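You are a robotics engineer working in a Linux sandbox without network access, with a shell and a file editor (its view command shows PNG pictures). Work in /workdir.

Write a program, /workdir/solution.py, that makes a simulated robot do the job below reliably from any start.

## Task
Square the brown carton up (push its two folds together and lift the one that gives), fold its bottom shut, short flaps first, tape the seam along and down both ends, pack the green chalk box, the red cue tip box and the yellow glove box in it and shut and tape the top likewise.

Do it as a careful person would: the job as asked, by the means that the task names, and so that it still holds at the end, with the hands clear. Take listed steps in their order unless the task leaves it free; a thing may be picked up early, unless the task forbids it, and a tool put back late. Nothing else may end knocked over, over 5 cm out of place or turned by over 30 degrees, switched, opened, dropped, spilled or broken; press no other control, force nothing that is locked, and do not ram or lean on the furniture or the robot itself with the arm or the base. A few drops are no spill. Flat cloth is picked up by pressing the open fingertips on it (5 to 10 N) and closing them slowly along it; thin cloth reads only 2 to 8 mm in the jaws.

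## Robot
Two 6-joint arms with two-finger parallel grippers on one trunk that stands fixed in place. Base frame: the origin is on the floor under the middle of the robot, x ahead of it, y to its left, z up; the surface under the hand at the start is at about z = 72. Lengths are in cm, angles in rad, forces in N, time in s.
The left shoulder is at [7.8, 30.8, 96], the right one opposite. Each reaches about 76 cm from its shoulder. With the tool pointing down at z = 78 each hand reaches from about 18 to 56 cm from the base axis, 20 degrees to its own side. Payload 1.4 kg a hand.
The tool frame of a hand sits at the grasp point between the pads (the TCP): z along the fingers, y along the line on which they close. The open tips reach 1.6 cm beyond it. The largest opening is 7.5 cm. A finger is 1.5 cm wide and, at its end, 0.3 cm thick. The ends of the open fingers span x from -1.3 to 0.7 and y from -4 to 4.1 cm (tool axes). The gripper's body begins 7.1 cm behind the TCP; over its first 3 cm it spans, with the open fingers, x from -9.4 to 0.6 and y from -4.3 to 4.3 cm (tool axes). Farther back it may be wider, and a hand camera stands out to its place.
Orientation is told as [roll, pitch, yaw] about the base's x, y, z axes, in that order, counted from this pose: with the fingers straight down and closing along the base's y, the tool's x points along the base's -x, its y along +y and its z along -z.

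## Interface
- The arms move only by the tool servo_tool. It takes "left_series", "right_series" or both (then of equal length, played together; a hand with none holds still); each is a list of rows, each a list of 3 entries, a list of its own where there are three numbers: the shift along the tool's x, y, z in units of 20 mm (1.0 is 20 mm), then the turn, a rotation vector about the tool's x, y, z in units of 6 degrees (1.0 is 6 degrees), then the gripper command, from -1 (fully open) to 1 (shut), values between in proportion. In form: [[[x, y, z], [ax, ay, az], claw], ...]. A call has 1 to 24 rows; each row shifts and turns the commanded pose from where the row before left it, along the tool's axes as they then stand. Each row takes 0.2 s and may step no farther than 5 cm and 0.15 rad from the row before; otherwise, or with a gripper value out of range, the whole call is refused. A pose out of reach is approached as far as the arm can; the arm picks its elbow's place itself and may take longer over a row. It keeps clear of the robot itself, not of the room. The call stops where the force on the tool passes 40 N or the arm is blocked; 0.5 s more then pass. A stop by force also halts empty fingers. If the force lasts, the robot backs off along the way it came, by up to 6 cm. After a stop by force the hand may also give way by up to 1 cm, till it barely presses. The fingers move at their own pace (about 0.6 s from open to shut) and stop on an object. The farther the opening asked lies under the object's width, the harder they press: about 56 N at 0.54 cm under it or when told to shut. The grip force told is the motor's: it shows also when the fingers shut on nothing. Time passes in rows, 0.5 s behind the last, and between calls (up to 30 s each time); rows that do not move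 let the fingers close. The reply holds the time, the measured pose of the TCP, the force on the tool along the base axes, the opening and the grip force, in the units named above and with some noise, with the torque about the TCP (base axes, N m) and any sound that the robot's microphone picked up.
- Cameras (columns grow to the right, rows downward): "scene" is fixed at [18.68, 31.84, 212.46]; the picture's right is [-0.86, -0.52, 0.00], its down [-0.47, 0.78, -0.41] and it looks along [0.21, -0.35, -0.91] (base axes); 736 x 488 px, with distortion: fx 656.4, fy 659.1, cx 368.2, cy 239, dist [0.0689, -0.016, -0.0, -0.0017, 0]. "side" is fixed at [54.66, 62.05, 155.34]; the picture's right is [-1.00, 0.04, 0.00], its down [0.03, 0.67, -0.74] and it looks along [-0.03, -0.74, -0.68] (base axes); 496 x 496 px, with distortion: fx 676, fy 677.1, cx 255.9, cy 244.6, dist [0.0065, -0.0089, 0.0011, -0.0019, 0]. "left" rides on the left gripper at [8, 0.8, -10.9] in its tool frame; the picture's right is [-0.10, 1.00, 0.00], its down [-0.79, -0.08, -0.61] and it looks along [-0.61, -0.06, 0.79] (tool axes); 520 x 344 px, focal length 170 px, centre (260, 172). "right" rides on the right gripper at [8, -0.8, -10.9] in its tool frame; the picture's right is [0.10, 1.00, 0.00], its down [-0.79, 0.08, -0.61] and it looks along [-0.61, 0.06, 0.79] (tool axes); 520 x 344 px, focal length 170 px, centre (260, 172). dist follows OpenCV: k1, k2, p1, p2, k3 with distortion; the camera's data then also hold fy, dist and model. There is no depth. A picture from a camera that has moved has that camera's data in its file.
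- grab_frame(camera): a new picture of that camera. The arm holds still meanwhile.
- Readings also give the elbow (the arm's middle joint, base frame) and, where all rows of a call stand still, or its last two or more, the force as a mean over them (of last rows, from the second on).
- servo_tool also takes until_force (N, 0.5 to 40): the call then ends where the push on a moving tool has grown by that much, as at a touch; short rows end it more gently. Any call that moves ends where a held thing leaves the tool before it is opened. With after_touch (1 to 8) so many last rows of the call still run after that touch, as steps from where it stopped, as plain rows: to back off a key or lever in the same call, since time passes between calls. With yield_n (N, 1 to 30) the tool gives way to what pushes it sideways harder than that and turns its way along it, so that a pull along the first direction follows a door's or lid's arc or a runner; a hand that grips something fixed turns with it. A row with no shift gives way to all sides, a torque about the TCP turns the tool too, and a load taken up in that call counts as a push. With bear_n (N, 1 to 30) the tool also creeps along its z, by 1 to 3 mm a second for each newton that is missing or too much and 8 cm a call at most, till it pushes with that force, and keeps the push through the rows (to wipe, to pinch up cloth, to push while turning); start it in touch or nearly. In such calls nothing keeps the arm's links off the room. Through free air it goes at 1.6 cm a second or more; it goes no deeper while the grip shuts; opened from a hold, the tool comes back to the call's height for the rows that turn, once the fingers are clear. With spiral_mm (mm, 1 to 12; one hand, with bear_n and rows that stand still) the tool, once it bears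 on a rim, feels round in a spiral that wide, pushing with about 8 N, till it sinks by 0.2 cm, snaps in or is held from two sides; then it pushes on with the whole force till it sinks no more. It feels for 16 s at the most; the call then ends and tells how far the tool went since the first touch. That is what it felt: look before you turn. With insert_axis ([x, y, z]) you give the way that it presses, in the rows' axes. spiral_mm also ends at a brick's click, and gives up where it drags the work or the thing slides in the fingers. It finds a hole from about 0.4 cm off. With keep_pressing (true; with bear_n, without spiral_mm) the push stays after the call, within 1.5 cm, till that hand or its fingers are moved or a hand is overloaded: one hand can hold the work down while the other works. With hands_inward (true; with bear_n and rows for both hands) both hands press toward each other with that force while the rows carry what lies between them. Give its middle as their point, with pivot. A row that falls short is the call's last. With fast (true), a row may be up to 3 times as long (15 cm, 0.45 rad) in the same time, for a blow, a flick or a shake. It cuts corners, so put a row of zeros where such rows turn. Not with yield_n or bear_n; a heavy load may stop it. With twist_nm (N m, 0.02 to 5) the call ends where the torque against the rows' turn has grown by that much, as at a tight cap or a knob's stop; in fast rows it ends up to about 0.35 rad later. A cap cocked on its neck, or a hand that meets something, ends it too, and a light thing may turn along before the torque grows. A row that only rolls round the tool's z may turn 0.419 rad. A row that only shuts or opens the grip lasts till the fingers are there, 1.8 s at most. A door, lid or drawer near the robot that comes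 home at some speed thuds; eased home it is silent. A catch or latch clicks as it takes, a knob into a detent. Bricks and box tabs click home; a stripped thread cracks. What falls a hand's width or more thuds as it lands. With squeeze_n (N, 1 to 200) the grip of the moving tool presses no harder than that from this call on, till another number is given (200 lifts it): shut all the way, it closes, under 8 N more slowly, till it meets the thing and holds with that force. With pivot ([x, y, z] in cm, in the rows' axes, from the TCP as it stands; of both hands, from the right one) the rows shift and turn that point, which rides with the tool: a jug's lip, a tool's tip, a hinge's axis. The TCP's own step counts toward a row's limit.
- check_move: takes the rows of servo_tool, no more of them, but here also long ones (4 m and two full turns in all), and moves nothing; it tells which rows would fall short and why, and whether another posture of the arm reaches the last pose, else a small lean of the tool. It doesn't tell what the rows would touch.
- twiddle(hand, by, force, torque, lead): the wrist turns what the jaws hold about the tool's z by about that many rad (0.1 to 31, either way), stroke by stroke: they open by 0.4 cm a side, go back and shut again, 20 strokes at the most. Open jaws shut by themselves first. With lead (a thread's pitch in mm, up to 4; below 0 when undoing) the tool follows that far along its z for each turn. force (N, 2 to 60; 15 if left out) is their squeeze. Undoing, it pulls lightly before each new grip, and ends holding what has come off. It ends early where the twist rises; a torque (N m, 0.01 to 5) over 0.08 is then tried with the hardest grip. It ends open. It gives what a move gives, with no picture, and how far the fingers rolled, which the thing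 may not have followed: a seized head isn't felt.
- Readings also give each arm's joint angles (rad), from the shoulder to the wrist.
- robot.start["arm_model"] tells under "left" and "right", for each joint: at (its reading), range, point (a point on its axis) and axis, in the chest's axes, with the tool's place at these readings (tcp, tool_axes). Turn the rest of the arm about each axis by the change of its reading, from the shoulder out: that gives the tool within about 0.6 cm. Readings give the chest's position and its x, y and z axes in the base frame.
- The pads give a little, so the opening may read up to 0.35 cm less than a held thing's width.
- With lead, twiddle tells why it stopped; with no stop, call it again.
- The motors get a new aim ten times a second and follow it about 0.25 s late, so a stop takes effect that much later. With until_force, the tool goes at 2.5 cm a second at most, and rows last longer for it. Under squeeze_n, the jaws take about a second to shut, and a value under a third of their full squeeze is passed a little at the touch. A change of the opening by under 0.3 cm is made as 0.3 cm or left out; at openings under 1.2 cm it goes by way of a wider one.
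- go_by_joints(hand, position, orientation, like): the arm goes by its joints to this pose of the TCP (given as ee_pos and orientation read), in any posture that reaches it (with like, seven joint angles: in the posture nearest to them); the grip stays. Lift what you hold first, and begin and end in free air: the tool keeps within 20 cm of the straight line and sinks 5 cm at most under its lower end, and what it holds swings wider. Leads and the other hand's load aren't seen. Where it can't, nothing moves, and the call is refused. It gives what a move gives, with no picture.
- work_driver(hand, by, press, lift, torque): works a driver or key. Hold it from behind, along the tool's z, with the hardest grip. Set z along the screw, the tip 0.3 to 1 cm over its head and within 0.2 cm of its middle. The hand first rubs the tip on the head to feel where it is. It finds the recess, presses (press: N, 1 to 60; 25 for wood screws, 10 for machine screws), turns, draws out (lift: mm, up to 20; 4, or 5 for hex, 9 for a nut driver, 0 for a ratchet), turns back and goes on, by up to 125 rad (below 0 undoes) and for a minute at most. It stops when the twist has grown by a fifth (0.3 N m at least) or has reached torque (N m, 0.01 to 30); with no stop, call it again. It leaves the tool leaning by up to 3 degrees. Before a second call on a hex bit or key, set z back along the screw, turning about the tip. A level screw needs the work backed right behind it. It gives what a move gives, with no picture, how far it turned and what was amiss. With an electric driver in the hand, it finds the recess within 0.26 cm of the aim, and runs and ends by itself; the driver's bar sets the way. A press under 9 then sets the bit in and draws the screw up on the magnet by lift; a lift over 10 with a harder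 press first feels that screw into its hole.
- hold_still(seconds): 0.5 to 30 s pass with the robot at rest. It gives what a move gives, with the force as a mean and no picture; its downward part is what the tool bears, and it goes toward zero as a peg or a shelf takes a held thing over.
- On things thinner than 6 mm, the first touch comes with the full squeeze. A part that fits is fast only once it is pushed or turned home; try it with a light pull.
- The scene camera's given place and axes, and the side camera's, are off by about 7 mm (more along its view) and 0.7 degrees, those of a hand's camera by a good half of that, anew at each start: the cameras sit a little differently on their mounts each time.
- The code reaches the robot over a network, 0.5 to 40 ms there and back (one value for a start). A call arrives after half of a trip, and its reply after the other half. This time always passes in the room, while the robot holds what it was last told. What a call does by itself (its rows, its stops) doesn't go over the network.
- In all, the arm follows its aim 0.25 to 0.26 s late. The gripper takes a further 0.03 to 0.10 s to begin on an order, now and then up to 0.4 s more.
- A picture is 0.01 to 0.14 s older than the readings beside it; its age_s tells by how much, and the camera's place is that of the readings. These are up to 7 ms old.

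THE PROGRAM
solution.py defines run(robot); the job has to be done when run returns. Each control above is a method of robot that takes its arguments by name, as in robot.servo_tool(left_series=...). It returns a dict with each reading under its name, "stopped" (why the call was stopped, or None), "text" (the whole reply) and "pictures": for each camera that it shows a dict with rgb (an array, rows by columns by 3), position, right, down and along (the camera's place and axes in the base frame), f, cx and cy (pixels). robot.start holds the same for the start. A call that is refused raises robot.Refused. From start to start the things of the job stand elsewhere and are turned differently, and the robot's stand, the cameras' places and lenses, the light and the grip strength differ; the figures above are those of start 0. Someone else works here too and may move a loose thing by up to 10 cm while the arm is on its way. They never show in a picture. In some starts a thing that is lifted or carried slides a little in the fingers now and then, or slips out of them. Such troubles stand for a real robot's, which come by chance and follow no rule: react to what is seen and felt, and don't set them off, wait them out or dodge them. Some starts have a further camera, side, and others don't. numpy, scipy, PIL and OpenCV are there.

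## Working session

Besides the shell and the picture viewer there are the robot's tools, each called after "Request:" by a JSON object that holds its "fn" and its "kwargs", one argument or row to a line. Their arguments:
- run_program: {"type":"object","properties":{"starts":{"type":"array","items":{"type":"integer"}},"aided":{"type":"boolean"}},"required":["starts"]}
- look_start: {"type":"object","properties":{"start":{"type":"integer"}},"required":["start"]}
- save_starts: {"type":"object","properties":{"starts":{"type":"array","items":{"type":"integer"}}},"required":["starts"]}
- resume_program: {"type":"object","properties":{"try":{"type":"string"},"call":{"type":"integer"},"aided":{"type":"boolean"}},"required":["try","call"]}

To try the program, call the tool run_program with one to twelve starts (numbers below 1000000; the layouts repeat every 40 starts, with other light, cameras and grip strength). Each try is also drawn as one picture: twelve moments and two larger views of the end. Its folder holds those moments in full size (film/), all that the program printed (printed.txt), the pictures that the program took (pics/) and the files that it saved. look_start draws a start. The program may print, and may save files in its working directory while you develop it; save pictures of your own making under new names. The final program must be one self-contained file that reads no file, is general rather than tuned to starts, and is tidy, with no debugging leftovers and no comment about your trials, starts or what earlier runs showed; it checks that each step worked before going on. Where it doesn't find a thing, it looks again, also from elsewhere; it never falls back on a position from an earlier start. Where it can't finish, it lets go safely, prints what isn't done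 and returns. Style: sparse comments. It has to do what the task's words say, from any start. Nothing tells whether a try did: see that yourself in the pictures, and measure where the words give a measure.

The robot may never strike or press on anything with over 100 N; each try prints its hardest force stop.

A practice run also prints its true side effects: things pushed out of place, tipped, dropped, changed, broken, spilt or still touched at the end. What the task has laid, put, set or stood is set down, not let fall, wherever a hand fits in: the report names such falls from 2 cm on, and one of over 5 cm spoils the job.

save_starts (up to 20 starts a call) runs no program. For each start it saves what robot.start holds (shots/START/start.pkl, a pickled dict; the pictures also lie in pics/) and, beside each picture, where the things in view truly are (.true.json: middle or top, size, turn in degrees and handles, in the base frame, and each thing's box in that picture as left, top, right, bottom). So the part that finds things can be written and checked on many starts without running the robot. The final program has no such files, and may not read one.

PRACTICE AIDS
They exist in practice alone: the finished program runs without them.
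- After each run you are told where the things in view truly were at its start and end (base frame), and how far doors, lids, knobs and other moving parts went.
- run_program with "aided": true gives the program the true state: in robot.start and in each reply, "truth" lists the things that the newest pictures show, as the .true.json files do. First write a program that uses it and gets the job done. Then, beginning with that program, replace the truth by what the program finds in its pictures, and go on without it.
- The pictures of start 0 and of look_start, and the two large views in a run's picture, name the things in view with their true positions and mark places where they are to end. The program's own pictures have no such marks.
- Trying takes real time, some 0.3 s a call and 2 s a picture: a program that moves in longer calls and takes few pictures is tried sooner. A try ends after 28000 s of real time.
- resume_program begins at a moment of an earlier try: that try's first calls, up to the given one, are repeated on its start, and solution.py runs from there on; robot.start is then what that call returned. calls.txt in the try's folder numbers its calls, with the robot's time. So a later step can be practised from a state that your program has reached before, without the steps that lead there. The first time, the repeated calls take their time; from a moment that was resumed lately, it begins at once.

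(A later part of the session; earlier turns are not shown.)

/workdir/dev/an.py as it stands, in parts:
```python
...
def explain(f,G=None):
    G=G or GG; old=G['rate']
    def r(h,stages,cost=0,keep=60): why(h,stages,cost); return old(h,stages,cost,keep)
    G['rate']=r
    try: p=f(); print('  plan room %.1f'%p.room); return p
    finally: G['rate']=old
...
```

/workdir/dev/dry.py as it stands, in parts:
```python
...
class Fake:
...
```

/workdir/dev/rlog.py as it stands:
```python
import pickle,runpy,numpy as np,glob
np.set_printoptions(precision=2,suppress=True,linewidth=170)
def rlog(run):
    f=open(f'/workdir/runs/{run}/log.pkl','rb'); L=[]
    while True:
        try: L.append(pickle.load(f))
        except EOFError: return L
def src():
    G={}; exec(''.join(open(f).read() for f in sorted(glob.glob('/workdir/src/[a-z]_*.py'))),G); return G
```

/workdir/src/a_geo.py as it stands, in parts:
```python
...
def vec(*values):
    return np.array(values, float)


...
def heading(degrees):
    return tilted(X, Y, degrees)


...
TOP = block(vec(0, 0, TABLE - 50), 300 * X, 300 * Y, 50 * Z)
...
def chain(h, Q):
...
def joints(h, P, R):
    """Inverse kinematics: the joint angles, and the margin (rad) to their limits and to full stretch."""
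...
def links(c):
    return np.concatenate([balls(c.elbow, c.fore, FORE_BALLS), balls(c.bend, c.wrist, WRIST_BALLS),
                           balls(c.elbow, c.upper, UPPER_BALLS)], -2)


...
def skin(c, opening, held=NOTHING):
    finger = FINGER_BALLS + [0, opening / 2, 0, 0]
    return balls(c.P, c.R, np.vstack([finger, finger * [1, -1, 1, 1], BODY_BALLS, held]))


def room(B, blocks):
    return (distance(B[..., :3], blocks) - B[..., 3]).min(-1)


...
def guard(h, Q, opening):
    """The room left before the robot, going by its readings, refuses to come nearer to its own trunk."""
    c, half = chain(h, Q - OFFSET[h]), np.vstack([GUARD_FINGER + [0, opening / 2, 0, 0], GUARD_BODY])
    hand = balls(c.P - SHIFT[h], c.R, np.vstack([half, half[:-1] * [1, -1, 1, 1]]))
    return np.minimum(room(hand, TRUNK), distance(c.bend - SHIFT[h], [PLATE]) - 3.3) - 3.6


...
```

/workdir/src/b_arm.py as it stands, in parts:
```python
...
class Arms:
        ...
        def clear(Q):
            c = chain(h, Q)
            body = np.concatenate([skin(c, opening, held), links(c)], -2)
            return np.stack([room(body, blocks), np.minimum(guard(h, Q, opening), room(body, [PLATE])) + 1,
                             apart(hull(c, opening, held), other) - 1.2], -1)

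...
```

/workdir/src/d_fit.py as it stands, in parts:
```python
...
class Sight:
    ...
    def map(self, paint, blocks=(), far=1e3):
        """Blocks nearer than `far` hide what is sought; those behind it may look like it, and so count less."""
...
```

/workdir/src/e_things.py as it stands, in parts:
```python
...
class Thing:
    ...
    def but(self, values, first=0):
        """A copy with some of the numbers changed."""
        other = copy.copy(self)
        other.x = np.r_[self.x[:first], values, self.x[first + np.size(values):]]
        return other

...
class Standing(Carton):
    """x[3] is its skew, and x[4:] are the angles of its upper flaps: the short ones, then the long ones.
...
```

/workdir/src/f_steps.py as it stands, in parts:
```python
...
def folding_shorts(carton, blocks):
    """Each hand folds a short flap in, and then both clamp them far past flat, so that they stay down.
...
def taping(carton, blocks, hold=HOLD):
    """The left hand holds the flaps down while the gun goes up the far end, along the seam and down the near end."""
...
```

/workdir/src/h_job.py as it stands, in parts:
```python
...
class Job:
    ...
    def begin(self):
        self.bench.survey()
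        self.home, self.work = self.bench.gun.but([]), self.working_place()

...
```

```bash
cd /workdir; cat src/b_arm.py; cat src/g_bench.py
```

```text
# ---------------------------------------------------------------- motion

Way = namedtuple('Way', 'p R opening force at', defaults=(None,) * 5)
Load = namedtuple('Load', 'weight centre balls')
EMPTY = Load(0, 0 * Z, NOTHING)
MOST_LEAD = .49


class Arms:
    """Moves the hands in true coordinates, allowing for joint offsets, friction, loads and pushes."""

    def __init__(self, robot):
        self.robot, self.read, self.heard = robot, dict(robot.start), []
        self.load = {h: EMPTY for h in HANDS}
        self.opening = {h: self.read[h + '_opening'] for h in HANDS}
        self.sent, self.aim, self.drag, self.wrench, self.unsure = {}, {}, {}, {}, {}
        for h in HANDS:
            self.reset(h)

    def angles(self, h):
        return np.delete(self.read[h + '_joint angles'], 2) + OFFSET[h]

    def reset(self, h):
        self.sent[h], self.aim[h] = self.angles(h) - OFFSET[h], self.angles(h)
        self.drag[h], self.wrench[h], self.unsure[h] = np.zeros(6), np.zeros(6), True

    def correct(self, h, offset, shift):
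        self.aim[h] = self.aim[h] + offset
        OFFSET[h], SHIFT[h] = OFFSET[h] + offset, SHIFT[h] + shift

    def pose(self, h):
        return chain(h, self.angles(h))[:2]

    def goal(self, h):
        return chain(h, self.aim[h])[:2]

    def hull(self, h):
        return hull(chain(h, self.angles(h)), self.width(h), self.load[h].balls)

    def width(self, h):
        return self.read[h + '_opening']

    def give(self, h, direction):
        """How far (cm) a newton bends the arm in a direction."""
        c = chain(h, self.aim[h])
        return (chain(h, self.aim[h] + spring(h, c, direction)).P - c.P) @ direction

    def carrying(self, *hands):
        return any(self.load[h].weight for h in hands)

    def note(self, reply):
        self.read.update({k: v for k, v in reply.items() if k != 'pictures'})
        self.heard += [sound.strip() for sound in str(reply.get('heard') or '').split(',') if sound]

    def wait(self, seconds):
        self.note(self.robot.hold_still(seconds=seconds))

    def lead(self, h, Q, opening, wrenches):
        """The joint commands under which the arm comes to the true angles Q and exerts the wrenches."""
        c, load, drags = chain(h, Q), self.load[h], []
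        for step in np.diff(np.vstack([self.aim[h], Q]), axis=0):
            drags.append(np.clip((drags[-1] if drags else self.drag[h]) + step / (.3 * DEG), -1, 1))
        weight = load.weight * Z
        free = Q + (FRICTION_LOADED if load.weight > 2 else FRICTION) * drags
        free += spring(h, c, weight + 0 * c.P, np.cross(c.R @ load.centre / 100, weight))
        push = spring(h, c, wrenches[:, :3], wrenches[:, 3:])
        push /= np.maximum(norm(push, axis=1, keepdims=True) / MOST_LEAD, 1)
        tries = limited(h, free + np.linspace(1, 0, 11)[:, None, None] * push, .01)
        allowed = guard(h, tries, opening) > 0
        allowed[-1] = True
        return tries[allowed.argmax(0), np.arange(len(Q))] - OFFSET[h], drags[-1]

    def play(self, tracks, leeway=3, **options):
        """Run tracks of (true joint angles, opening, wrench), one a hand; rows may fall a little short."""
        tracks = {h: [np.array(column) for column in zip(*track)] for h, track in tracks.items()}
        led, needs = {}, []
        for h, (Q, openings, wrenches) in tracks.items():
            commands, self.drag[h] = self.lead(h, Q, openings.max(), wrenches)
            led[h] = np.vstack([self.sent[h], commands])
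            c = chain(h, led[h])
            needs += [norm(np.diff(c.P, axis=0), axis=1) / 4.5,
                      norm(rotvec(np.swapaxes(c.R[:-1], 1, 2) @ c.R[1:]), axis=1) / .135]
        parts = np.maximum(np.ceil(np.max(needs, 0)), 1).astype(int)
        steps = [(i, (k + 1) / n) for i, n in enumerate(parts) for k in range(n)]
        for first in range(0, len(steps), 24):
            batch, rows, sent = steps[first:first + 24], {}, {}
            for h, (_, openings, _) in tracks.items():
                sent[h] = np.array([self.sent[h]] + [led[h][i] * (1 - u) + led[h][i + 1] * u for i, u in batch])
                c = chain(h, sent[h])
                back = np.swapaxes(c.R[:-1], 1, 2)
                shifts = (back @ np.diff(c.P, axis=0)[..., None])[..., 0] / 2
                turns = rotvec(back @ c.R[1:]) / (6 * DEG)
                rows[h + '_series'] = [[s.tolist(), t.tolist(), float(np.clip(1 - openings[i] / 3.75, -1, 1))]
                                       for s, t, (i, _) in zip(shifts, turns, batch)]
            try:
                reply = self.robot.servo_tool(**rows, **options)
            except self.robot.Refused as refusal:
                raise Trouble(str(refusal))
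            self.note(reply)
            why = reply['stopped'] or next((f'{key}: {reply[key]}' for key in reply if 'out of reach' in key), '')
            row = re.search(r'row (\d+)', why)
            done = min(int(row[1]), len(batch)) if row else len(batch)
            end = batch[done - 1][0]
            for h, (Q, openings, wrenches) in tracks.items():
                self.sent[h], self.aim[h] = sent[h][done], Q[end]
                self.opening[h], self.wrench[h] = openings[end], wrenches[end]
                if reply['stopped'] and f'({OTHER[h]} hand)' not in why:
                    self.reset(h)
                elif why:
                    self.sent[h], self.unsure[h] = sent[h][done - 1:done + 1].mean(0), True
            short = re.search(r'short by ([\d.]+) cm', why)
            lacking = float(short[1]) + .2 if short else 1 if 'left the tool' in why and not self.carrying(*tracks) else np.inf
            if lacking < min(leeway, 1.5):
                rest = {h: list(zip(*track))[min(end + bool(short), len(track[0]) - 1):] for h, track in tracks.items()}
                return self.play(rest, leeway - lacking, **options) if end + bool(short) < len(parts) else None
            if why:
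                raise Trouble(why)

    def move(self, step=2.5, swing=.09, rows=1, squeeze=None, **hands):
        """Lead hands in straight lines through ways; what a way leaves out stays as it is."""
        hands = {h: [ways] if isinstance(ways, Way) else ways for h, ways in hands.items()}
        now = {h: (*self.goal(h), self.opening[h], self.wrench[h]) for h in hands}
        tracks = {h: [] for h in hands}
        for i in range(max(map(len, hands.values()))):
            then, count = {}, rows
            for h, ways in hands.items():
                way = ways[i] if i < len(ways) else Way()
                p, R, opening = (old if new is None else new for old, new in zip(now[h], way[:3]))
                wrench = now[h][3]
                if way.force is not None:
                    wrench = np.r_[way.force, np.cross(0 * Z if way.at is None else way.at - p, way.force) / 100]
                then[h] = p, R, opening, wrench
                count = max(count, norm(p - now[h][0]) / step, norm(rotvec(now[h][1].T @ R)) / swing,
                            norm((wrench - now[h][3])[:3]) / 1.5, norm((wrench - now[h][3])[3:]) / .3)
            count = int(np.ceil(count - 1e-6))
            u = np.arange(1, count + 1)[:, None] / count
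            for h in hands:
                (p0, R0, _, w0), (p1, R1, opening, w1) = now[h], then[h]
                Q = joints(h, p0 + (p1 - p0) * u, R0 @ Rotation.from_rotvec(rotvec(R0.T @ R1) * u).as_matrix())[0]
                if norm(chain(h, Q[-1]).P - p1) > 3 or slack(h, Q).min() < -.15:
                    raise Trouble(f'the {h} hand cannot reach')
                tracks[h] += [(limited(h, q), opening, w0 + (w1 - w0) * k) for q, k in zip(Q, u)]
            now = then
        self.play(tracks, **({} if squeeze is None else {'squeeze_n': squeeze}))

    def grip(self, h, opening, squeeze=200):
        self.move(rows=4 if opening else 7, squeeze=squeeze, **{h: Way(opening=opening)})

    def withdraw(self, h):
        """Draw a hand back or up, whichever there is room for."""
        p, R = self.goal(h)
        shifts = np.array([2 * Z - 5 * R[:, 2], -5 * R[:, 2], 5 * Z, 4 * Z + 3 * X, 4 * Z - 3 * X, 3 * Z, Z - 2 * R[:, 2]])
        Q, margin = joints(h, p + shifts, np.broadcast_to(R, (len(shifts), 3, 3)))
        body = hull(chain(h, Q), self.width(h), self.load[h].balls)
        spare = np.min([10 * margin, guard(h, Q, self.width(h)), apart(body, self.hull(OTHER[h])) - .5], 0)
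        if spare.max() > 0:
            self.move(step=1.5, **{h: Way(p + shifts[(spare > 0).argmax()], force=0 * Z)})

    def let_go(self):
        """Ease off, open hands that carry nothing, and draw back."""
        with suppress(Trouble):
            self.move(rows=4, **{h: Way(*self.pose(h), force=0 * Z) for h in HANDS})
        for h in HANDS:
            if not self.carrying(h) and self.width(h) < 7:
                with suppress(Trouble):
                    self.grip(h, min(self.width(h) + 3.5, 7.5))
            with suppress(Trouble):
                self.withdraw(h)

    def settle(self, h):
        """After a stop the pose that the robot holds as its command is not known; name it anew."""
        self.reset(h)
        c = chain(h, self.sent[h])
        try:
            self.note(self.robot.go_by_joints(
                hand=h, position=(c.P - SHIFT[h]).tolist(), like=np.insert(self.sent[h], 2, 0).tolist(),
                orientation=Rotation.from_matrix(c.R * [-1, 1, -1]).as_euler('xyz').tolist()))
            self.unsure[h] = False
        except self.robot.Refused:
            pass

    def glide(self, **routes):
        """Follow routes of joint angles through free air; hands given together arrive together."""
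        fine, count = {}, 1
        for h, route in routes.items():
            if self.unsure[h]:
                self.settle(h)
            points = np.vstack([self.aim[h]] + list(route))
            Q = np.vstack([np.linspace(a, b, 20) for a, b in zip(points, points[1:])])
            c = chain(h, Q)
            pace = np.max([norm(np.diff(c.P, axis=0), axis=1) / 3.6, abs(np.diff(Q, axis=0)).max(1) / .11,
                           norm(rotvec(np.swapaxes(c.R[:-1], 1, 2) @ c.R[1:]), axis=1) / .11], 0)
            fine[h] = Q, np.r_[0, np.cumsum(pace + 1e-9)] * (1.25 if self.load[h].weight else 1)
            count = max(count, int(np.ceil(fine[h][1][-1])))
        u = np.r_[np.arange(1, count) / count, 1 - .35 / count, 1]
        self.play({h: [(q, self.opening[h], np.zeros(6)) for q in np.transpose([np.interp(u * t[-1], t, j) for j in Q.T])]
                   for h, (Q, t) in fine.items()})

    def route(self, h, goal, blocks, other, opening, seed):
        """Joint angles that lead to the goal, and by how much they lack the room that is wanted."""
        rng, start, held, weights = np.random.default_rng(seed), self.aim[h], self.load[h].balls, vec(1.5, 1.5, 1.2, .8, .8, .4)
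        blocks = list(blocks) + [TOP]

        def clear(Q):
            c = chain(h, Q)
            body = np.concatenate([skin(c, opening, held), links(c)], -2)
            return np.stack([room(body, blocks), np.minimum(guard(h, Q, opening), room(body, [PLATE])) + 1,
                             apart(hull(c, opening, held), other) - 1.2], -1)

        ends = clear(np.array([start, goal])) - .3

        def lack(Q):
            eased = [e + 5 * norm((Q - q) * weights, axis=-1)[..., None] for e, q in zip(ends, (start, goal))]
            return np.maximum(np.minimum(3, np.minimum(*eased)) - clear(Q), 0).max(-1)

        nodes = []
        for q, far in ((start, goal), (goal, start)):
            c, size = chain(h, q), rng.uniform(.2, 1, (120, 1))
            shifts = size * (5 * rng.normal(size=(120, 3)) + 7 * Z - rng.uniform(0, 12, (120, 1)) * c.R[:, 2])
            near = joints(h, c.P + shifts, np.broadcast_to(c.R, (120, 3, 3)))[0]
            nodes.append(near + (far - q) * rng.uniform(0, .6, (120, 6)) * (rng.random((120, 1)) < .5))
        between = start + (goal - start) * rng.random((160, 6)) + rng.normal(size=(160, 6)) * [.25, .2, .3, .3, .25, .2]
        nodes = limited(h, np.vstack(nodes + [between - rng.random((160, 1)) * [0, .5, .2, 0, 0, 0]]), .08)
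        nodes = np.vstack([start, goal, nodes[np.argsort(lack(nodes) + .01 * rng.random(len(nodes)))[:130]]])
        length = norm((nodes[:, None] - nodes) * weights, axis=-1)
        cost, known, best = length + .1, {}, (np.inf, None, None)
        for _ in range(120):
            before, path = dijkstra(cost, indices=1, return_predecessors=True)[1], [0]
            while path[-1] != 1:
                path.append(before[path[-1]])
            edges = list(zip(path, path[1:]))
            fresh = [e for e in edges if e not in known]
            for i, j in fresh:
                known[i, j] = known[j, i] = lack(np.linspace(nodes[i], nodes[j], int(length[i, j] * 16) + 3)).max()
                cost[i, j] = cost[j, i] = length[i, j] + .1 + 4 * known[i, j]
            total = sum(cost[e] for e in edges)
            if total < best[0]:
                best = total, nodes[path[1:]], max(known[e] for e in edges)
            if not fresh:
                break
        return best[1:]

    def travel(self, h, goal, blocks, opening=None):
        """Go through free air to a way, or to joint angles."""
        if isinstance(goal, Way):
            opening, (goal, margin) = goal.opening, joints(h, goal.p, goal.R)
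            if margin < -.03:
                raise Trouble(f'the {h} hand cannot reach')
        opening = self.opening[h] if opening is None else opening
        why = 'no free way'
        for seed in range(3):
            route, lack = self.route(h, limited(h, goal), blocks, self.hull(OTHER[h]),
                                     max(opening, self.width(h)), seed)
            if lack < 1.6 + .4 * seed:
                self.opening[h] = opening
                try:
                    return self.glide(**{h: route})
                except Trouble as trouble:
                    why = str(trouble)
                    if 'out of reach' not in why:
                        raise
        raise Trouble(f'{h} hand: {why}')



# ---------------------------------------------------------------- keeping track of the table

# Joint angles from which the hand cameras see the table from many sides; the last ones are the arms' rest.
TOUR = {'left': vec([.21, -.35, 2.18, .69, .85, -1.83], [.31, .71, .62, 1.42, .96, -1.59], [.74, -.03, 1.65, 1.06, 1.61, -1.8],
                    [1.1, -.55, 2.46, .4, 2.14, -1.68], [.4, -.05, 1.74, .76, 1.26, .23], [.51, .72, .58, 1.35, 1.24, -.08],
                    [.12, .48, 1.13, 1.41, .8, 1.74], [.33, -.47, 2.37, .36, 1.07, 1.66], [1.04, -.6, 2.5, .19, 1.72, 1.39],
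                    [.15, .28, 1.3, 1.18, 1.33, -.3], [.05, 0, 1.65, 1.15, 1, -.2]),
        'right': vec([.19, -.09, 1.63, 1.09, 1.33, -.15], [1.05, -.56, 2.17, .99, 2.1, -.2], [.95, -.4, 1.98, 1.4, 2.12, 1.71],
                     [.1, .23, 1.27, 1.41, 1.56, 1.88], [-.56, -.05, 1.85, 1.32, .7, 1.82], [-.6, -.2, 1.7, 1.5, 1.6, 1.5],
                     [-.5, .05, 1.45, 1.5, 1.6, -1.5], [.13, .43, 1.09, 1.36, 1.5, -1.88], [.71, -.46, 2.12, .91, 1.95, -1.86],
                     [-.57, -.5, 2.1, 1.19, .88, -1.77], [-.35, -.1, 1.72, 1.35, .95, -.7])}
UNSEEN = block(vec(70, 0, 85), 55 * X, 150 * Y, 13 * Z)
EYE, GAZE = vec(8, 0, -10.9), unit(vec(-.22, 0, 1))


class Bench:
    """What lies where."""

    def __init__(self, arms):
        self.arms, self.eyes, self.white = arms, Eyes(arms), {}
        self.carton, self.gun, self.boxes = Lying([0, 0, -135, 2]), Gun([0, 0, -45]), [Box(paint) for paint in BOXES]
        self.fixed, self.loose = [TOP, UNSEEN], []
        self.scene = vec(*arms.robot.start['pictures']['scene']['position'])

    def blocks(self, *without):
        return self.fixed + [grown(b, .6) for thing in self.loose if thing not in without for b in thing.blocks()]

    def inside(self, points):
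        """How far points lie from the table's front edge and from its left one."""
        return (points - self.corner) @ self.inward.T

    def safe(self, points):
        return self.inside(points).min((-1, -2)) + 2

    def tour(self):
        arms, views = self.arms, []
        for h in HANDS:
            p = arms.goal(h)[0]
            arms.move(**{h: Way(vec(*p[:2], max(p[2], 103.5)) + 3 * unit((BASE[h] - p) * [1, 1, 0]))})
        for h in HANDS:
            arms.travel(h, TOUR[h][-1], [UNSEEN])
        for h in HANDS:
            for angles in TOUR[h]:
                arms.travel(h, angles, [UNSEEN])
                views.append(self.eyes.shoot(h))
        return views + [self.eyes.shoot('scene')]

    def survey(self):
        views = self.tour()
        points = self.eyes.calibrate(views)
        for camera in (*HANDS, 'scene'):
            plain = np.vstack([cv2.remap(view.rgb, np.float32(view.project(GRID[25:55, 50:90])), None, 1).reshape(-1, 3)
                               for view in views if view.camera == camera]).astype(float)
            self.white[camera] = np.median(plain[(plain.min(1) > 70) & (plain.max(1) < 1.3 * plain.min(1))], 0)
        sights = [Sight(view, self.white[view.camera]) for view in views]
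        self.corner, away = table_corner(sights)
        self.furnish(away, leaflet(points))
        back, along = np.moveaxis(self.inside(GRID), -1, 0)
        table = (back > 0) & (back < 42) & (along > 0)
        for thing, where in ((self.carton, table & (along < 60)), (self.gun, table & (along > 45) & (GRID[..., 1] < -20) & (GRID[..., 0] > 7)),
                             *((box, table & (along < 35)) for box in self.boxes)):
            self.find(thing, sights, where)
            self.loose.append(thing)
        self.fence()

    def furnish(self, away, tent):
        """Beyond the table's left edge there is a rail, and at its back the leaflet."""
        along = np.cross(away, Z)
        self.inward = np.array([away, along])
        self.fixed = [TOP, block(self.corner + 30 * away - 30.5 * along, 90 * away, 30 * along, 9 * Z)] + (
            tent or [block(self.corner + 50 * away + 40 * along, 12 * away, 30 * along, 27 * Z)])

    def fence(self):
        """What lies beyond the gun is not part of the job."""
        away, along = self.inward
        self.fixed.append(block(self.corner + 40 * away + (self.inside(self.gun.at)[1] + 42) * along, 40 * away, 30 * along, 7 * Z))

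    def search(self, thing, sights, where):
        blocks = self.blocks(thing)[1:]
        at = peak(np.where(where, heat(sights, thing.paint, thing.height, blocks), np.float32(-1)), thing.across)
        sights = sorted(sights, key=lambda sight: -sight.shows(at + thing.height * Z, thing.across / 2))[:6]
        tries = [fit(sights, thing.shape, [*(at - thing.ahead * heading(yaw))[:2], yaw, *thing.x[3:]],
                     2.5 * vec(*thing.spread), blocks, 10) for yaw in thing.x[2] + vec(*thing.turns)]
        return fit(sights, thing.shape, max(tries, key=lambda found: found.score).x, thing.spread, blocks)

    def find(self, thing, sights, where):
        found = self.search(thing, sights, where)
        thing.x = found.x
        if found.fill < thing.least:
            self.look(thing)

    def glance(self, thing, doubt=1, around=False):
        """Find a thing anew from where the hands are; gives how far off it was, or None if it is not seen well."""
        sights = [Sight(self.eyes.shoot(camera), self.white[camera]) for camera in (*HANDS, 'scene')]
        found = fit(sights, thing.shape, thing.x, doubt * vec(*thing.spread), self.blocks(thing)[1:])
        if around and (found.fill < thing.least + .15 or thing.gap(found.x) > 3):
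            other = self.search(thing, sights, norm(GRID - thing.at - thing.ahead * thing.axes[:, 0], axis=-1) < 16)
            found = other if other.score > found.score + 3 else found
        if found.fill < thing.least or found.seen < .5 or thing.gap(found.x) > 3 and not around:
            return None
        off, thing.x = thing.gap(found.x), found.x
        return off

    def watch(self, h, thing, avoid=NOTHING, variant=0):
        """Take a hand to where its camera sees a thing and the scene camera still does."""
        arms, point = self.arms, thing.at + thing.height * Z + thing.ahead * thing.axes[:, 0]
        R = cone(-Z, (0, 15, 30, 45, 60), 8)
        i, far = combinations(range(len(R)), vec(20, 27, 36) + thing.across)
        R, gaze = R[i], R[i] @ GAZE
        P = point - far[:, None] * gaze - R @ EYE
        wanted = unit(heading(SIDE[h] * (70 + 40 * variant)) - 1.3 * Z)
        rays = (thing.outline() + thing.height / 2 * Z - P[:, None]) @ R - EYE
        missed = (abs(np.arctan2(-rays[..., 0], rays[..., 2]) / DEG - 11) > 17).mean(1)
        cost = (3 * (1 - gaze @ wanted) + .2 * norm(joints(h, P, R)[0] - arms.aim[h], axis=1) + 4 * missed
                + (far - thing.across > 30) / 2 + np.maximum(SIDE[h] * P[:, 1], 0) / 12)
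        load = arms.load[h]
        options = rate(h, [Stage(P, R, self.blocks() + [PLATE], 7.5, 0 * Z, load.balls)], cost, 200)
        hulls, line = options.hulls[0], unit(self.scene - point)
        aside = (norm(np.cross(hulls[..., :3] - point, line), axis=-1) - hulls[..., 3]).min(1)
        spare = np.minimum(options.room, apart(hulls, np.vstack([arms.hull(OTHER[h]), avoid])) - 3.5)
        best = (1.5 * worth(spare) - options.cost + .15 * np.minimum(aside, thing.across)).argmax()
        i = options.index[best]
        goal = Way(P[i], R[i], None if load.weight else 7.5) if spare[best] > 0 else TOUR[h][-1]
        arms.travel(h, goal, self.blocks())

    def look(self, thing, doubt=1.5):
        """Look at a thing with all cameras, and again from elsewhere if it is not seen well."""
        for variant in (0, -1, 1):
            for h in HANDS:
                try:
                    self.watch(h, thing, variant=variant)
                except Trouble:
                    self.arms.let_go()
            if self.glance(thing, doubt, True) is not None:
                return
        raise Trouble(f'the {thing.name} is not to be seen')
```

```bash
cd /workdir; cat src/e_things.py; cat dev/dry.py; cat dev/all.sh
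```

```text
# ---------------------------------------------------------------- the things on the table

class Thing:
    """Something whose numbers x begin with its place and turn on the table."""
    turns, ahead = (0, -22, 22), 0

    def __init__(self, x):
        self.x = vec(*x)

    @property
    def at(self):
        return vec(self.x[0], self.x[1], TABLE)

    @property
    def axes(self):
        return spin(2, self.x[2] * DEG)

    def but(self, values, first=0):
        """A copy with some of the numbers changed."""
        other = copy.copy(self)
        other.x = np.r_[self.x[:first], values, self.x[first + np.size(values):]]
        return other

    def blocks(self):
        return [b @ self.axes.T + [self.at, 0 * Z, 0 * Z, 0 * Z] for b in self.parts()]

    def outline(self, x=None):
        """Points round its foot, for any number of poses."""
        x = self.x if x is None else x
        return place(x[..., :1] * X + x[..., 1:2] * Y + (TABLE + 1) * Z, spin(2, x[..., 2] * DEG), self.rim())

    def rim(self):
        corners = np.vstack([SIGNS @ b for b in self.parts()])
        low, high = corners.min(0), corners.max(0)
        ring = np.array([[low[0], low[1], 0], [high[0], low[1], 0], [high[0], high[1], 0], [low[0], high[1], 0]])
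        return np.vstack([np.linspace(a, b, int(norm(b - a) / 2.5) + 2) for a, b in zip(ring, np.roll(ring, 1, 0))])

    def gap(self, x):
        """How far (cm) its ends lie from where they would be at x."""
        return norm(self.outline() - self.outline(x), axis=-1).max(-1)


class Box(Thing):
    spread, turns, across, least, floor = (1, 1, 12), (0, 45, 90, 135), 5, .25, 0

    def __init__(self, paint):
        super().__init__([0, 0, 0])
        self.name, self.paint, self.size = paint + ' box', paint, BOXES[paint]
        self.height = self.size[2]

    def parts(self):
        return [block((self.floor + self.height / 2) * Z, *np.diag(self.size / 2))]

    def shape(self, x):
        return {self.paint: posed(x, faces((self.floor + self.height / 2) * Z, self.size))}


def drum(middle, radius, height):
    """The top and the side of an upright cylinder as four-cornered pieces."""
    rim = middle + radius * heading(np.arange(0, 361, 40))
    return np.concatenate([disc(middle, radius), np.stack([rim[:-1], rim[1:], rim[1:] - height * Z, rim[:-1] - height * Z], 1)])


ROLLER = vec(10.4, -5.9, 3)
STRIP = vec([[4.1, 3.5, .6], [4.1, 3.5, 5.3], [11.3, -5.1, 5.3], [11.3, -5.1, .6]])
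GUN_PAINTS = {'roll': np.concatenate([drum(5.4 * Z, 5.45, 4.9), STRIP]), 'dark': drum(ROLLER + 2.6 * Z, 1.3, 5.2),
              'red': np.concatenate([disc(5.45 * Z, 3.75), faces(vec(-13, -2.6, 2.9), vec(12, 1.9, 2.8))])}


class Gun(Thing):
    """It lies on its side; its axes start under the roll's middle, with x toward the nose."""
    name, paint, spread, height, across, least = 'tape gun', 'roll', (1, 1, 5), 4, 10, .25
    turns = 0, -12, 12, -24, 24

    @staticmethod
    def middle(x):
        return x[..., :2] + (spin(2, x[..., 2] * DEG) @ vec(-3.7, -.9, 0))[..., :2]

    def near(self, x, far, turned):
        return norm(self.middle(self.x) - self.middle(x)) < far and abs(self.x[2] - x[2]) < turned

    def parts(self):
        return [block(2.8 * Z, 5.4 * heading(a), 3.1 * heading(a + 90), 2.8 * Z) for a in (0, 60, 120)] + [
            block(vec(7.4, -4.9, 2.9), 4.2 * X, 2.2 * Y, 2.9 * Z),
            block(vec(7, -1.4, 2.9), 5.6 * heading(-50), heading(40), 2.9 * Z), block(vec(-12.2, -2.6, 2.2), 6.9 * X, Y, 2.2 * Z)]

    def rim(self):
        return np.vstack([5.4 * heading(np.arange(0, 360, 30)), np.linspace([-6, -2.6, 0], [-19.1, -2.6, 0], 5),
                          vec([4.3, -6.5, 0], [7.8, -7, 0], [11.6, -7, 0], [11.6, -4.5, 0], [8.9, -2.3, 0], [6.5, .6, 0])])

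    def shape(self, x):
        return {paint: posed(x, pieces) for paint, pieces in GUN_PAINTS.items()}


class Carton(Thing):
    """Made of sheets, each given by its middle and two half edges."""
    name, paint, least = 'carton', 'brown', .55

    def parts(self):
        return [block(m, a, b, .2 * unit(np.cross(a, b))) for m, a, b in zip(*(s[0] for s in self.sheets(self.x[None])))]

    def shape(self, x):
        m, a, b = self.sheets(x)
        return {'brown': posed(x, np.stack([m - a - b, m + a - b, m + a + b, m - a + b], -2))}


class Lying(Carton):
    """On its front wall, whose middle is its place; x[3] is how far its end walls have risen."""
    spread, height, across, ahead = (1, 1, 3, 2), .8, 22, 7.5

    def sheets(self, x):
        rise = tilted(X, Z, x[:, 3])
        end = (11 + .3 * rise[:, 2:]) * X
        ring = np.stack([.8 * Z - end, -end, end, end + 15 * rise + .8 * Z, 15 * rise + .8 * Z - end, .8 * Z - end], 1)
        return (ring[:, 1:] + ring[:, :-1]) / 2, np.diff(ring, axis=1) / 2, np.broadcast_to(12.55 * Y, (len(x), 5, 3))


class Standing(Carton):
    """x[3] is its skew, and x[4:] are the angles of its upper flaps: the short ones, then the long ones.

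    Only a long flap that is folded in shows well in its outline; the others are known from what the hands have done."""
    height, across = 8, 16

    @property
    def spread(self):
        return np.r_[1, 1, 4, 3, .01, .01, np.where(self.x[6:] > 8, 10, .01)]

    def __init__(self, x, upright=False):
        super().__init__(x)
        self.upright, self.top = upright, 10.7 if upright else 18.1

    def sheets(self, x):
        long, short = np.broadcast_to(11.3 * X, (len(x), 3)), 7.7 * heading(x[:, 3] - 90)
        out, along = np.stack([long, -long, short, -short], 1), np.stack([short, -short, -long, long], 1)
        flap, wall = 3.75 * tilted(Z, unit(np.cross(along, Z)), x[:, 4:]), 0 * out + self.top / 2 * Z
        hinge = out * [.98, .97, 1] + (self.top - vec(.7, .7, .3, .3))[:, None] * Z
        found = [(out + wall, along, wall), (hinge + flap, .96 * along, flap)]
        if self.upright:
            found.append((0 * out[:, :1] + .6 * Z, long[:, None], short[:, None]))
        return [np.concatenate(column, 1) for column in zip(*found)]

    def rim(self):
        return Thing.rim(self.but([0, 90, 90, 90, 90], 3))

    def side(self, k):
        """The outward direction of wall k, and the middle of its flap's crease."""
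        d = heading(self.x[2] + (0, 180, -90, 90)[k])
        return d, self.at + (11.1 * d + (self.top - .8) * Z if k < 2 else 7.4 * d + (self.top - .4) * Z)

    def on_flap(self, k, angle, radius, gap):
        """A point over the outer face of flap k, and that face's direction."""
        d, crease = self.side(k)
        face = tilted(d, Z, angle)
        return crease + radius * tilted(Z, -d, angle) + gap * face, face
"""dry.py starts...: the job on a kinematic robot; perception returns what the steps expect"""
import sys,time,traceback,os; sys.path.insert(0,'/workdir/dev')
os.environ['OMP_NUM_THREADS']=os.environ['OPENBLAS_NUM_THREADS']='1'
from rlog import src
import util,numpy as np,pickle
G=src(); globals().update(G)
class Fake:
    class Refused(Exception): pass
    def __init__(s,n):
        st,s.T=util.load(n); s.start=st; s.t=0; s.calls=0; s.warn={}; s.tag=''
        s.q={h:np.delete(st[h+'_joint angles'],2) for h in HANDS}; s.c={h:chain(h,s.q[h])[:2] for h in HANDS}; s.o={h:7.5 for h in HANDS}
    def read(s):
        r=dict(t=round(s.t,1),stopped=None,text='')
        for h in HANDS:
            a=s.job.arms; r.update({h+'_joint angles':np.insert(s.q[h],2,0),h+'_opening':s.o[h]})
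        return r
    def servo_tool(s,left_series=None,right_series=None,**k):
        S={h:v for h,v in (('left',left_series),('right',right_series)) if v}; s.calls+=1
        for i in range(len(next(iter(S.values())))):
            for h,v in S.items():
                d,a,c=map(np.array,v[i]); p,R=s.c[h]
                assert norm(d)*2<5 and norm(a)*6*DEG<.15,('row too long',h,i,d,a)
                s.c[h]=(p+R@d*2,R@Rotation.from_rotvec(a*6*DEG).as_matrix()); s.o[h]=float((1-c)*3.75); s.q[h],m=joints(h,*s.c[h])
                if s.o[h]==0 and k.get('squeeze_n') in (15,200): s.o[h]=5 if k['squeeze_n']==15 else 2
                for n,x in (('limit',10*m+.1),('guard',guard(h,s.q[h],s.o[h])+.5)):
                    if x<0: key=s.tag+' '+h[0]+n; s.warn[key]=min(s.warn.get(key,0),round(float(x),1))
            x=apart(*[hull(chain(h,s.q[h])) for h in HANDS]); s.t+=.2
            if x<.3: key=s.tag+' arms'; s.warn[key]=min(s.warn.get(key,9),round(float(x),1))
        s.t+=.5; return s.read()
    def hold_still(s,seconds): s.t+=seconds; return s.read()
G['print']=lambda *a:Fake.now.log.append('!'+str(a[-1])[:14].replace(' ','_'))
Arms.angles=lambda s,h: s.aim[h] if h in s.aim else np.delete(s.read[h+'_joint angles'],2)
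Arms.reset=lambda s,h,f=Arms.reset:(f(s,h),s.unsure.update({h:False}))
edges=pickle.load(open('/workdir/dev/edges.pkl','rb'))
def survey(b):
    r=b.arms.robot; T=r.T; c,e,t=util.flat(T); b.carton.x=vec(*c[:2],bearing(e),2); g=T['red tape gun']
    b.gun.x=vec(*(vec(*g['centre'])+spin(2,g['yaw']*DEG)@[3.75,.85,0])[:2],g['yaw'])
    for box in b.boxes: o=[v for k,v in T.items() if k.startswith(box.paint) and k.endswith('box')][0]; box.x=vec(*o['centre'][:2],o['yaw'])
    for h in HANDS: b.arms.glide(**{h:[TOUR[h][-1]]})
    b.corner,away=edges[r.n]; L=T.get('carton leaflet'); tent=[]
    L=L or dict(yaw=-135,centre=b.corner+57*away+38*np.cross(away,Z))
    if L:
        w=heading(L['yaw']+90); al=np.cross(Z,w); mid=vec(*L['centre'][:2],TABLE)-9.64*w; slope=13.25*Z+4.82*w; back=4*unit(np.cross(slope,al)); back*=np.sign(back@w)
        tent=[block(mid+slope+back,22*al,slope,back),block(mid+15*w+13.25*Z,22*al,5*w,13.25*Z)]
    b.furnish(away,tent); b.loose=[b.carton,b.gun,*b.boxes]; b.fence()
Bench.survey=survey
def glance(b,thing,*a): b.arms.robot.pics+=3; return 0
Bench.glance=glance
def perform(job,thing,planner,f=Job.perform):
    def p():
        plan=planner(); r=job.arms.robot; name=plan.act.__qualname__.split('.')[0]; r.tag=name
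        r.log.append('%s%s:%.1f'%(name[:5] if 'fold' not in name[:4] else name[8:13],thing.name[0] if isinstance(thing,Box) else '',plan.room)); return plan
    return f(job,thing,p)
Job.perform=perform
def one(n,upto=99):
    r=Fake.now=Fake(n); r.n=n; r.log=[]; r.pics=0; job=r.job=Job(r); t=time.time(); ok='ok'
    for i,(name,step) in enumerate(job.steps()[:upto]):
        r.tag=name
        try: step()
        except Trouble as e: ok='FAIL %s: %s'%(name,e); break
        except Exception: ok='CRASH '+name+traceback.format_exc()[-600:]; break
    print(n,ok,'t%.0f pics%d cpu%.0f'%(r.t,r.pics,time.time()-t),' '.join(r.log)[-330:],r.warn or '',flush=True); return job
if __name__=='__main__':
    for n in sys.argv[1:]: one(int(n),int(os.environ.get('UPTO',99)))
#!/bin/bash
# all.sh UPTO starts... : dry runs on both cpus
cd /workdir; export UPTO=$1; shift; printf '%s\n' "$@" | xargs -P2 -n1 dev/py dev/dry.py 2>&1 | sort -n
```

```bash
cd /workdir; cat > /tmp/t1.py <<'E'
from rlog import src
import numpy as np
G=src(); globals().update(G)
P0=G['pair']
log=[]
def pair2(a,b,tog):
    i,j,s=P0(a,b,tog)
    ii=list(a.index).index(i); jj=list(b.index).index(j)
    gaps=[]
    for p,q in tog:
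        A,B=a.hulls[p][ii],b.hulls[q][jj]
        g=norm(A[:,None,:3]-B[None,:,:3],axis=-1)-A[:,None,3]-B[None,:,3]
        k=np.unravel_index(g.argmin(),g.shape); gaps.append('%d/%d:%.1f(%d,%d)'%(p,q,g.min(),*k))
    log.append('own %.1f %.1f n=%d | '%(a.room[ii],b.room[jj],len(a.index))+' '.join(gaps))
    return i,j,s
G['pair']=pair2
for T,E,phi in ((24,26,150),(29,21,143),(34,17,137),(40,14,135)):
  for up in (False,True):
    at=T*heading(-45)+E*heading(45)
    c=Standing([*at[:2],phi,0,92,92,50,50],up); log.clear()
    p=taping(c,[TOP]); print(T,E,phi,up,'room %.1f'%p.room); print('   ',log[0]); print('   ',log[1])
E
dev/py /tmp/t1.py
```

```text
24 26 150 False room -3.4
    own 3.0 -3.4 n=62 | 0/0:9.6(22,4) 0/3:-1.9(22,4) 1/0:12.2(22,2) 1/1:10.4(22,2) 1/2:10.2(22,10) 1/3:1.9(22,23)
    own 3.0 -3.4 n=200 | 0/3:2.2(5,23) 1/3:3.6(5,16) 1/4:2.4(5,16) 1/5:1.6(3,16) 1/6:3.1(8,16) 1/7:2.9(7,16) 1/8:3.3(7,20) 1/9:3.3(7,24) 1/10:3.3(7,20)
24 26 150 True room -3.4
    own 3.0 -3.4 n=57 | 0/0:9.6(22,4) 0/3:-1.9(22,4) 1/0:12.8(22,2) 1/1:11.0(22,2) 1/2:10.7(22,10) 1/3:2.6(22,23)
    own 3.0 -3.4 n=200 | 0/3:2.1(5,24) 1/3:2.8(5,16) 1/4:2.2(3,16) 1/5:3.0(3,16) 1/6:4.1(7,16) 1/7:5.0(7,16) 1/8:4.9(7,20) 1/9:4.4(7,20) 1/10:4.6(7,20)
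29 21 143 False room -3.3
    own 3.0 -3.3 n=51 | 0/0:9.6(22,4) 0/3:-1.8(22,4) 1/0:12.4(22,10) 1/1:10.4(22,2) 1/2:9.9(22,23) 1/3:1.4(22,23)
    own 3.0 -3.3 n=200 | 0/3:2.9(5,23) 1/3:4.7(5,16) 1/4:3.1(3,16) 1/5:1.9(3,16) 1/6:2.4(8,16) 1/7:1.5(7,16) 1/8:1.9(7,19) 1/9:1.9(7,24) 1/10:1.9(7,19)
29 21 143 True room -3.3
    own 3.0 -3.3 n=50 | 0/0:9.6(22,4) 0/3:-1.8(22,4) 1/0:13.0(22,2) 1/1:11.1(22,2) 1/2:10.7(22,23) 1/3:2.2(22,23)
    own 3.0 -3.3 n=200 | 0/3:3.0(5,24) 1/3:4.2(5,16) 1/4:2.9(3,16) 1/5:3.2(3,16) 1/6:3.0(7,16) 1/7:3.6(7,16) 1/8:3.7(7,20) 1/9:3.4(7,19) 1/10:3.5(7,20)
34 17 137 False room -2.8
    own 3.0 -2.8 n=44 | 0/0:9.6(22,4) 0/3:-1.7(22,4) 1/0:12.0(22,23) 1/1:10.5(22,2) 1/2:9.5(22,23) 1/3:0.8(22,23)
    own 3.0 -2.8 n=200 | 0/3:1.1(5,23) 1/3:2.9(5,15) 1/4:0.9(5,16) 1/5:1.1(3,16) 1/6:2.6(3,16) 1/7:3.1(7,16) 1/8:3.5(15,17) 1/9:3.3(8,19) 1/10:3.5(7,19)
34 17 137 True room -2.8
    own 3.0 -2.8 n=44 | 0/0:9.6(22,4) 0/3:-1.7(22,4) 1/0:12.9(22,23) 1/1:11.3(22,2) 1/2:10.4(22,23) 1/3:1.8(22,23)
    own 3.0 -2.8 n=200 | 0/3:1.1(5,23) 1/3:3.6(5,15) 1/4:1.0(5,16) 1/5:1.2(3,16) 1/6:1.9(3,16) 1/7:3.1(8,16) 1/8:3.4(8,16) 1/9:2.8(3,19) 1/10:3.5(7,24)
40 14 135 False room -1.9
    own 3.0 -1.9 n=29 | 0/0:13.1(22,4) 0/3:0.8(22,4) 1/0:15.7(22,23) 1/1:14.4(22,2) 1/2:13.2(22,23) 1/3:4.4(22,23)
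    own 3.0 -1.9 n=200 | 0/3:4.5(5,23) 1/3:6.5(22,24) 1/4:3.6(22,24) 1/5:2.5(20,23) 1/6:1.4(3,15) 1/7:1.4(8,15) 1/8:0.4(8,16) 1/9:1.1(8,16) 1/10:0.1(8,16)
40 14 135 True room -1.9
    own 3.0 -1.9 n=29 | 0/0:13.1(22,4) 0/3:0.8(22,4) 1/0:16.7(22,23) 1/1:15.3(22,2) 1/2:14.2(22,23) 1/3:5.5(22,23)
    own 3.0 -1.9 n=200 | 0/3:3.2(5,23) 1/3:6.0(5,15) 1/4:3.5(5,15) 1/5:3.1(5,15) 1/6:2.7(3,15) 1/7:4.1(3,15) 1/8:3.4(3,16) 1/9:2.6(3,16) 1/10:3.8(8,16)
```

```bash
cd /workdir; cat > /tmp/t2.py <<'E'
from rlog import src
import numpy as np
G=src(); globals().update(G)
R0=G['rate']
def rate2(h,stages,*a,**k):
    if h=='right':
        out=[]
        for s in stages:
            Q,m=joints(h,s.P,s.R); c=chain(h,Q)
            out.append('%.1f/%.1f/%.1f/%.1f'%(10*m,guard(h,Q,s.opening),room(links(c),s.blocks),3*room(skin(c,s.opening,s.held),s.blocks)))
        print('   ',' '.join(out))
    return R0(h,stages,*a,**k)
G['rate']=rate2
for T,E,phi in ((24,26,150),(29,21,143),(34,17,137),(40,14,135)):
  for up in (False,True):
    at=T*heading(-45)+E*heading(45)
    c=Standing([*at[:2],phi,0,92,92,50,50],up)
    p=taping(c,[TOP]); print(T,E,phi,up,'room %.1f'%p.room)
E
dev/py /tmp/t2.py; grep -n "work\b\|working" runs/082_start11/trace.txt | head -3; dev/py -c "
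import pickle,glob
from an import *
" 2>&1 | tail -1; git log --oneline 2>/dev/null | head -3; ls
```

```text
    9.0/30.7/18.4/48.0 9.1/28.4/18.4/35.1 9.5/29.1/18.5/49.8 7.0/23.9/18.4/49.8 3.7/20.7/18.2/49.8 0.9/18.3/18.3/46.3 -2.0/15.3/18.5/34.5 -3.4/10.7/18.5/24.6 -3.3/9.8/18.4/20.8 -1.2/13.4/18.4/20.8 -2.0/12.6/18.5/13.5
24 26 150 False room -3.4
    9.0/27.2/18.3/25.8 9.1/25.1/18.2/12.9 9.5/25.6/18.4/27.6 7.0/19.2/18.4/27.6 3.7/14.4/18.3/27.6 0.9/11.2/18.4/27.6 -2.0/9.0/18.5/27.6 -3.4/7.8/18.3/17.1 -3.3/3.8/14.6/11.5 -1.2/6.0/18.5/13.8 -2.0/6.0/18.5/12.3
24 26 150 True room -3.4
    8.4/27.3/18.5/48.0 8.5/26.4/18.5/35.1 8.9/25.6/18.5/49.8 8.6/19.7/18.0/49.8 4.6/16.6/17.6/49.8 1.4/15.9/17.7/47.1 -1.8/16.4/18.3/36.1 -3.3/15.2/18.5/26.9 -3.2/11.2/18.5/23.3 -1.0/13.4/18.2/23.3 -1.8/13.4/18.3/16.6
29 21 143 False room -3.3
    8.4/25.1/18.5/25.8 8.5/22.8/18.5/12.9 8.9/23.7/18.5/27.6 7.5/17.9/18.0/27.6 4.6/13.7/17.7/27.6 1.4/11.0/17.9/27.6 -1.8/9.0/18.4/27.6 -3.3/7.8/18.5/19.7 -3.2/3.8/14.6/13.8 -1.0/6.0/18.4/13.8 -1.8/6.0/18.5/13.8
29 21 143 True room -3.3
    7.5/25.9/18.5/48.0 7.6/24.9/18.5/35.1 8.0/24.2/18.4/49.8 9.7/17.9/17.6/49.8 6.2/13.9/16.9/49.8 2.4/12.5/17.0/49.8 -1.3/13.6/17.9/39.7 -2.8/15.2/18.4/31.0 -2.7/11.2/18.4/27.9 -0.3/12.8/17.7/27.9 -1.3/13.4/17.9/21.7
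34 17 137 False room -2.8
    7.5/23.8/18.5/25.8 7.6/21.5/18.5/12.9 8.0/22.6/18.4/27.6 6.8/16.8/17.6/27.6 5.6/12.7/16.9/27.6 2.4/11.0/17.1/27.6 -1.3/9.0/18.1/27.6 -2.8/7.8/18.5/24.3 -2.7/3.8/14.6/13.8 -0.3/6.0/18.0/13.8 -1.3/6.0/18.2/13.8
34 17 137 True room -2.8
    6.2/27.8/18.5/48.0 6.3/26.4/18.5/35.1 6.6/26.0/18.5/49.8 9.0/19.4/17.7/49.8 8.3/14.2/16.5/49.8 5.0/10.9/16.1/49.8 0.2/9.8/16.9/46.2 -1.9/10.9/17.7/37.6 -1.7/10.0/17.8/35.1 1.4/9.0/16.5/35.1 0.1/9.6/16.9/29.1
40 14 135 False room -1.9
    6.2/25.0/18.5/25.8 6.3/22.8/18.4/12.9 6.6/23.8/18.5/27.6 7.2/18.4/17.8/27.6 5.3/13.0/16.4/27.6 4.5/9.8/16.0/27.6 0.2/8.8/17.2/27.6 -1.9/7.8/18.1/25.8 -1.7/3.8/14.6/13.8 1.4/6.1/16.9/13.8 0.1/6.0/17.3/13.8
40 14 135 True room -1.9
__pycache__
dev
pics
runs
shots
solution.py
src
start0
state
tab.py
v
```

```bash
cd /workdir; cat > /tmp/t3.py <<'E'
from dry import *
for n in map(int,sys.argv[1:]):
    r=Fake.now=Fake(n); r.n=n; r.log=[]; r.pics=0; job=r.job=Job(r); job.begin()
    w=job.work; at=vec(*w[:2],0); b=job.bench
    out=[]
    for up in (False,True):
        plain=Standing([*w,0,0,0,0,0],up); shorts, longs = plain.but([92, 92], 4), plain.but([92, 92, 50, 50], 4)
        out.append('tape %.1f short %.1f'%(taping(longs,b.fixed).room,folding_shorts(plain,b.fixed).room))
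    print(n,'T %.1f E %.1f phi %.0f'%(at@heading(-45),at@heading(45),w[2]),'corner T%.1f E%.1f'%(b.corner@heading(-45),b.corner@heading(45)),out)
E
dev/py /tmp/t3.py 11 3 8 2 37 36
```

```text
11 T 35.9 E 28.8 phi 140 corner T15.0 E53.0 ['tape -0.1 short 1.2', 'tape -0.1 short 2.2']
3 T 25.0 E 32.5 phi 150 corner T12.2 E48.2 ['tape -1.9 short 0.9', 'tape -1.9 short 1.9']
8 T 29.7 E 30.2 phi 130 corner T12.2 E53.2 ['tape -2.3 short 3.0', 'tape -1.7 short 3.0']
2 T 28.8 E 41.4 phi 150 corner T6.7 E65.9 ['tape -1.5 short -5.2', 'tape -0.1 short -2.9']
37 T 30.7 E 35.2 phi 145 corner T11.3 E60.9 ['tape -0.3 short -3.8', 'tape -0.3 short 0.7']
36 T 45.3 E 19.5 phi 135 corner T22.6 E43.5 ['tape 1.2 short 1.2', 'tape 1.2 short 2.2']
```

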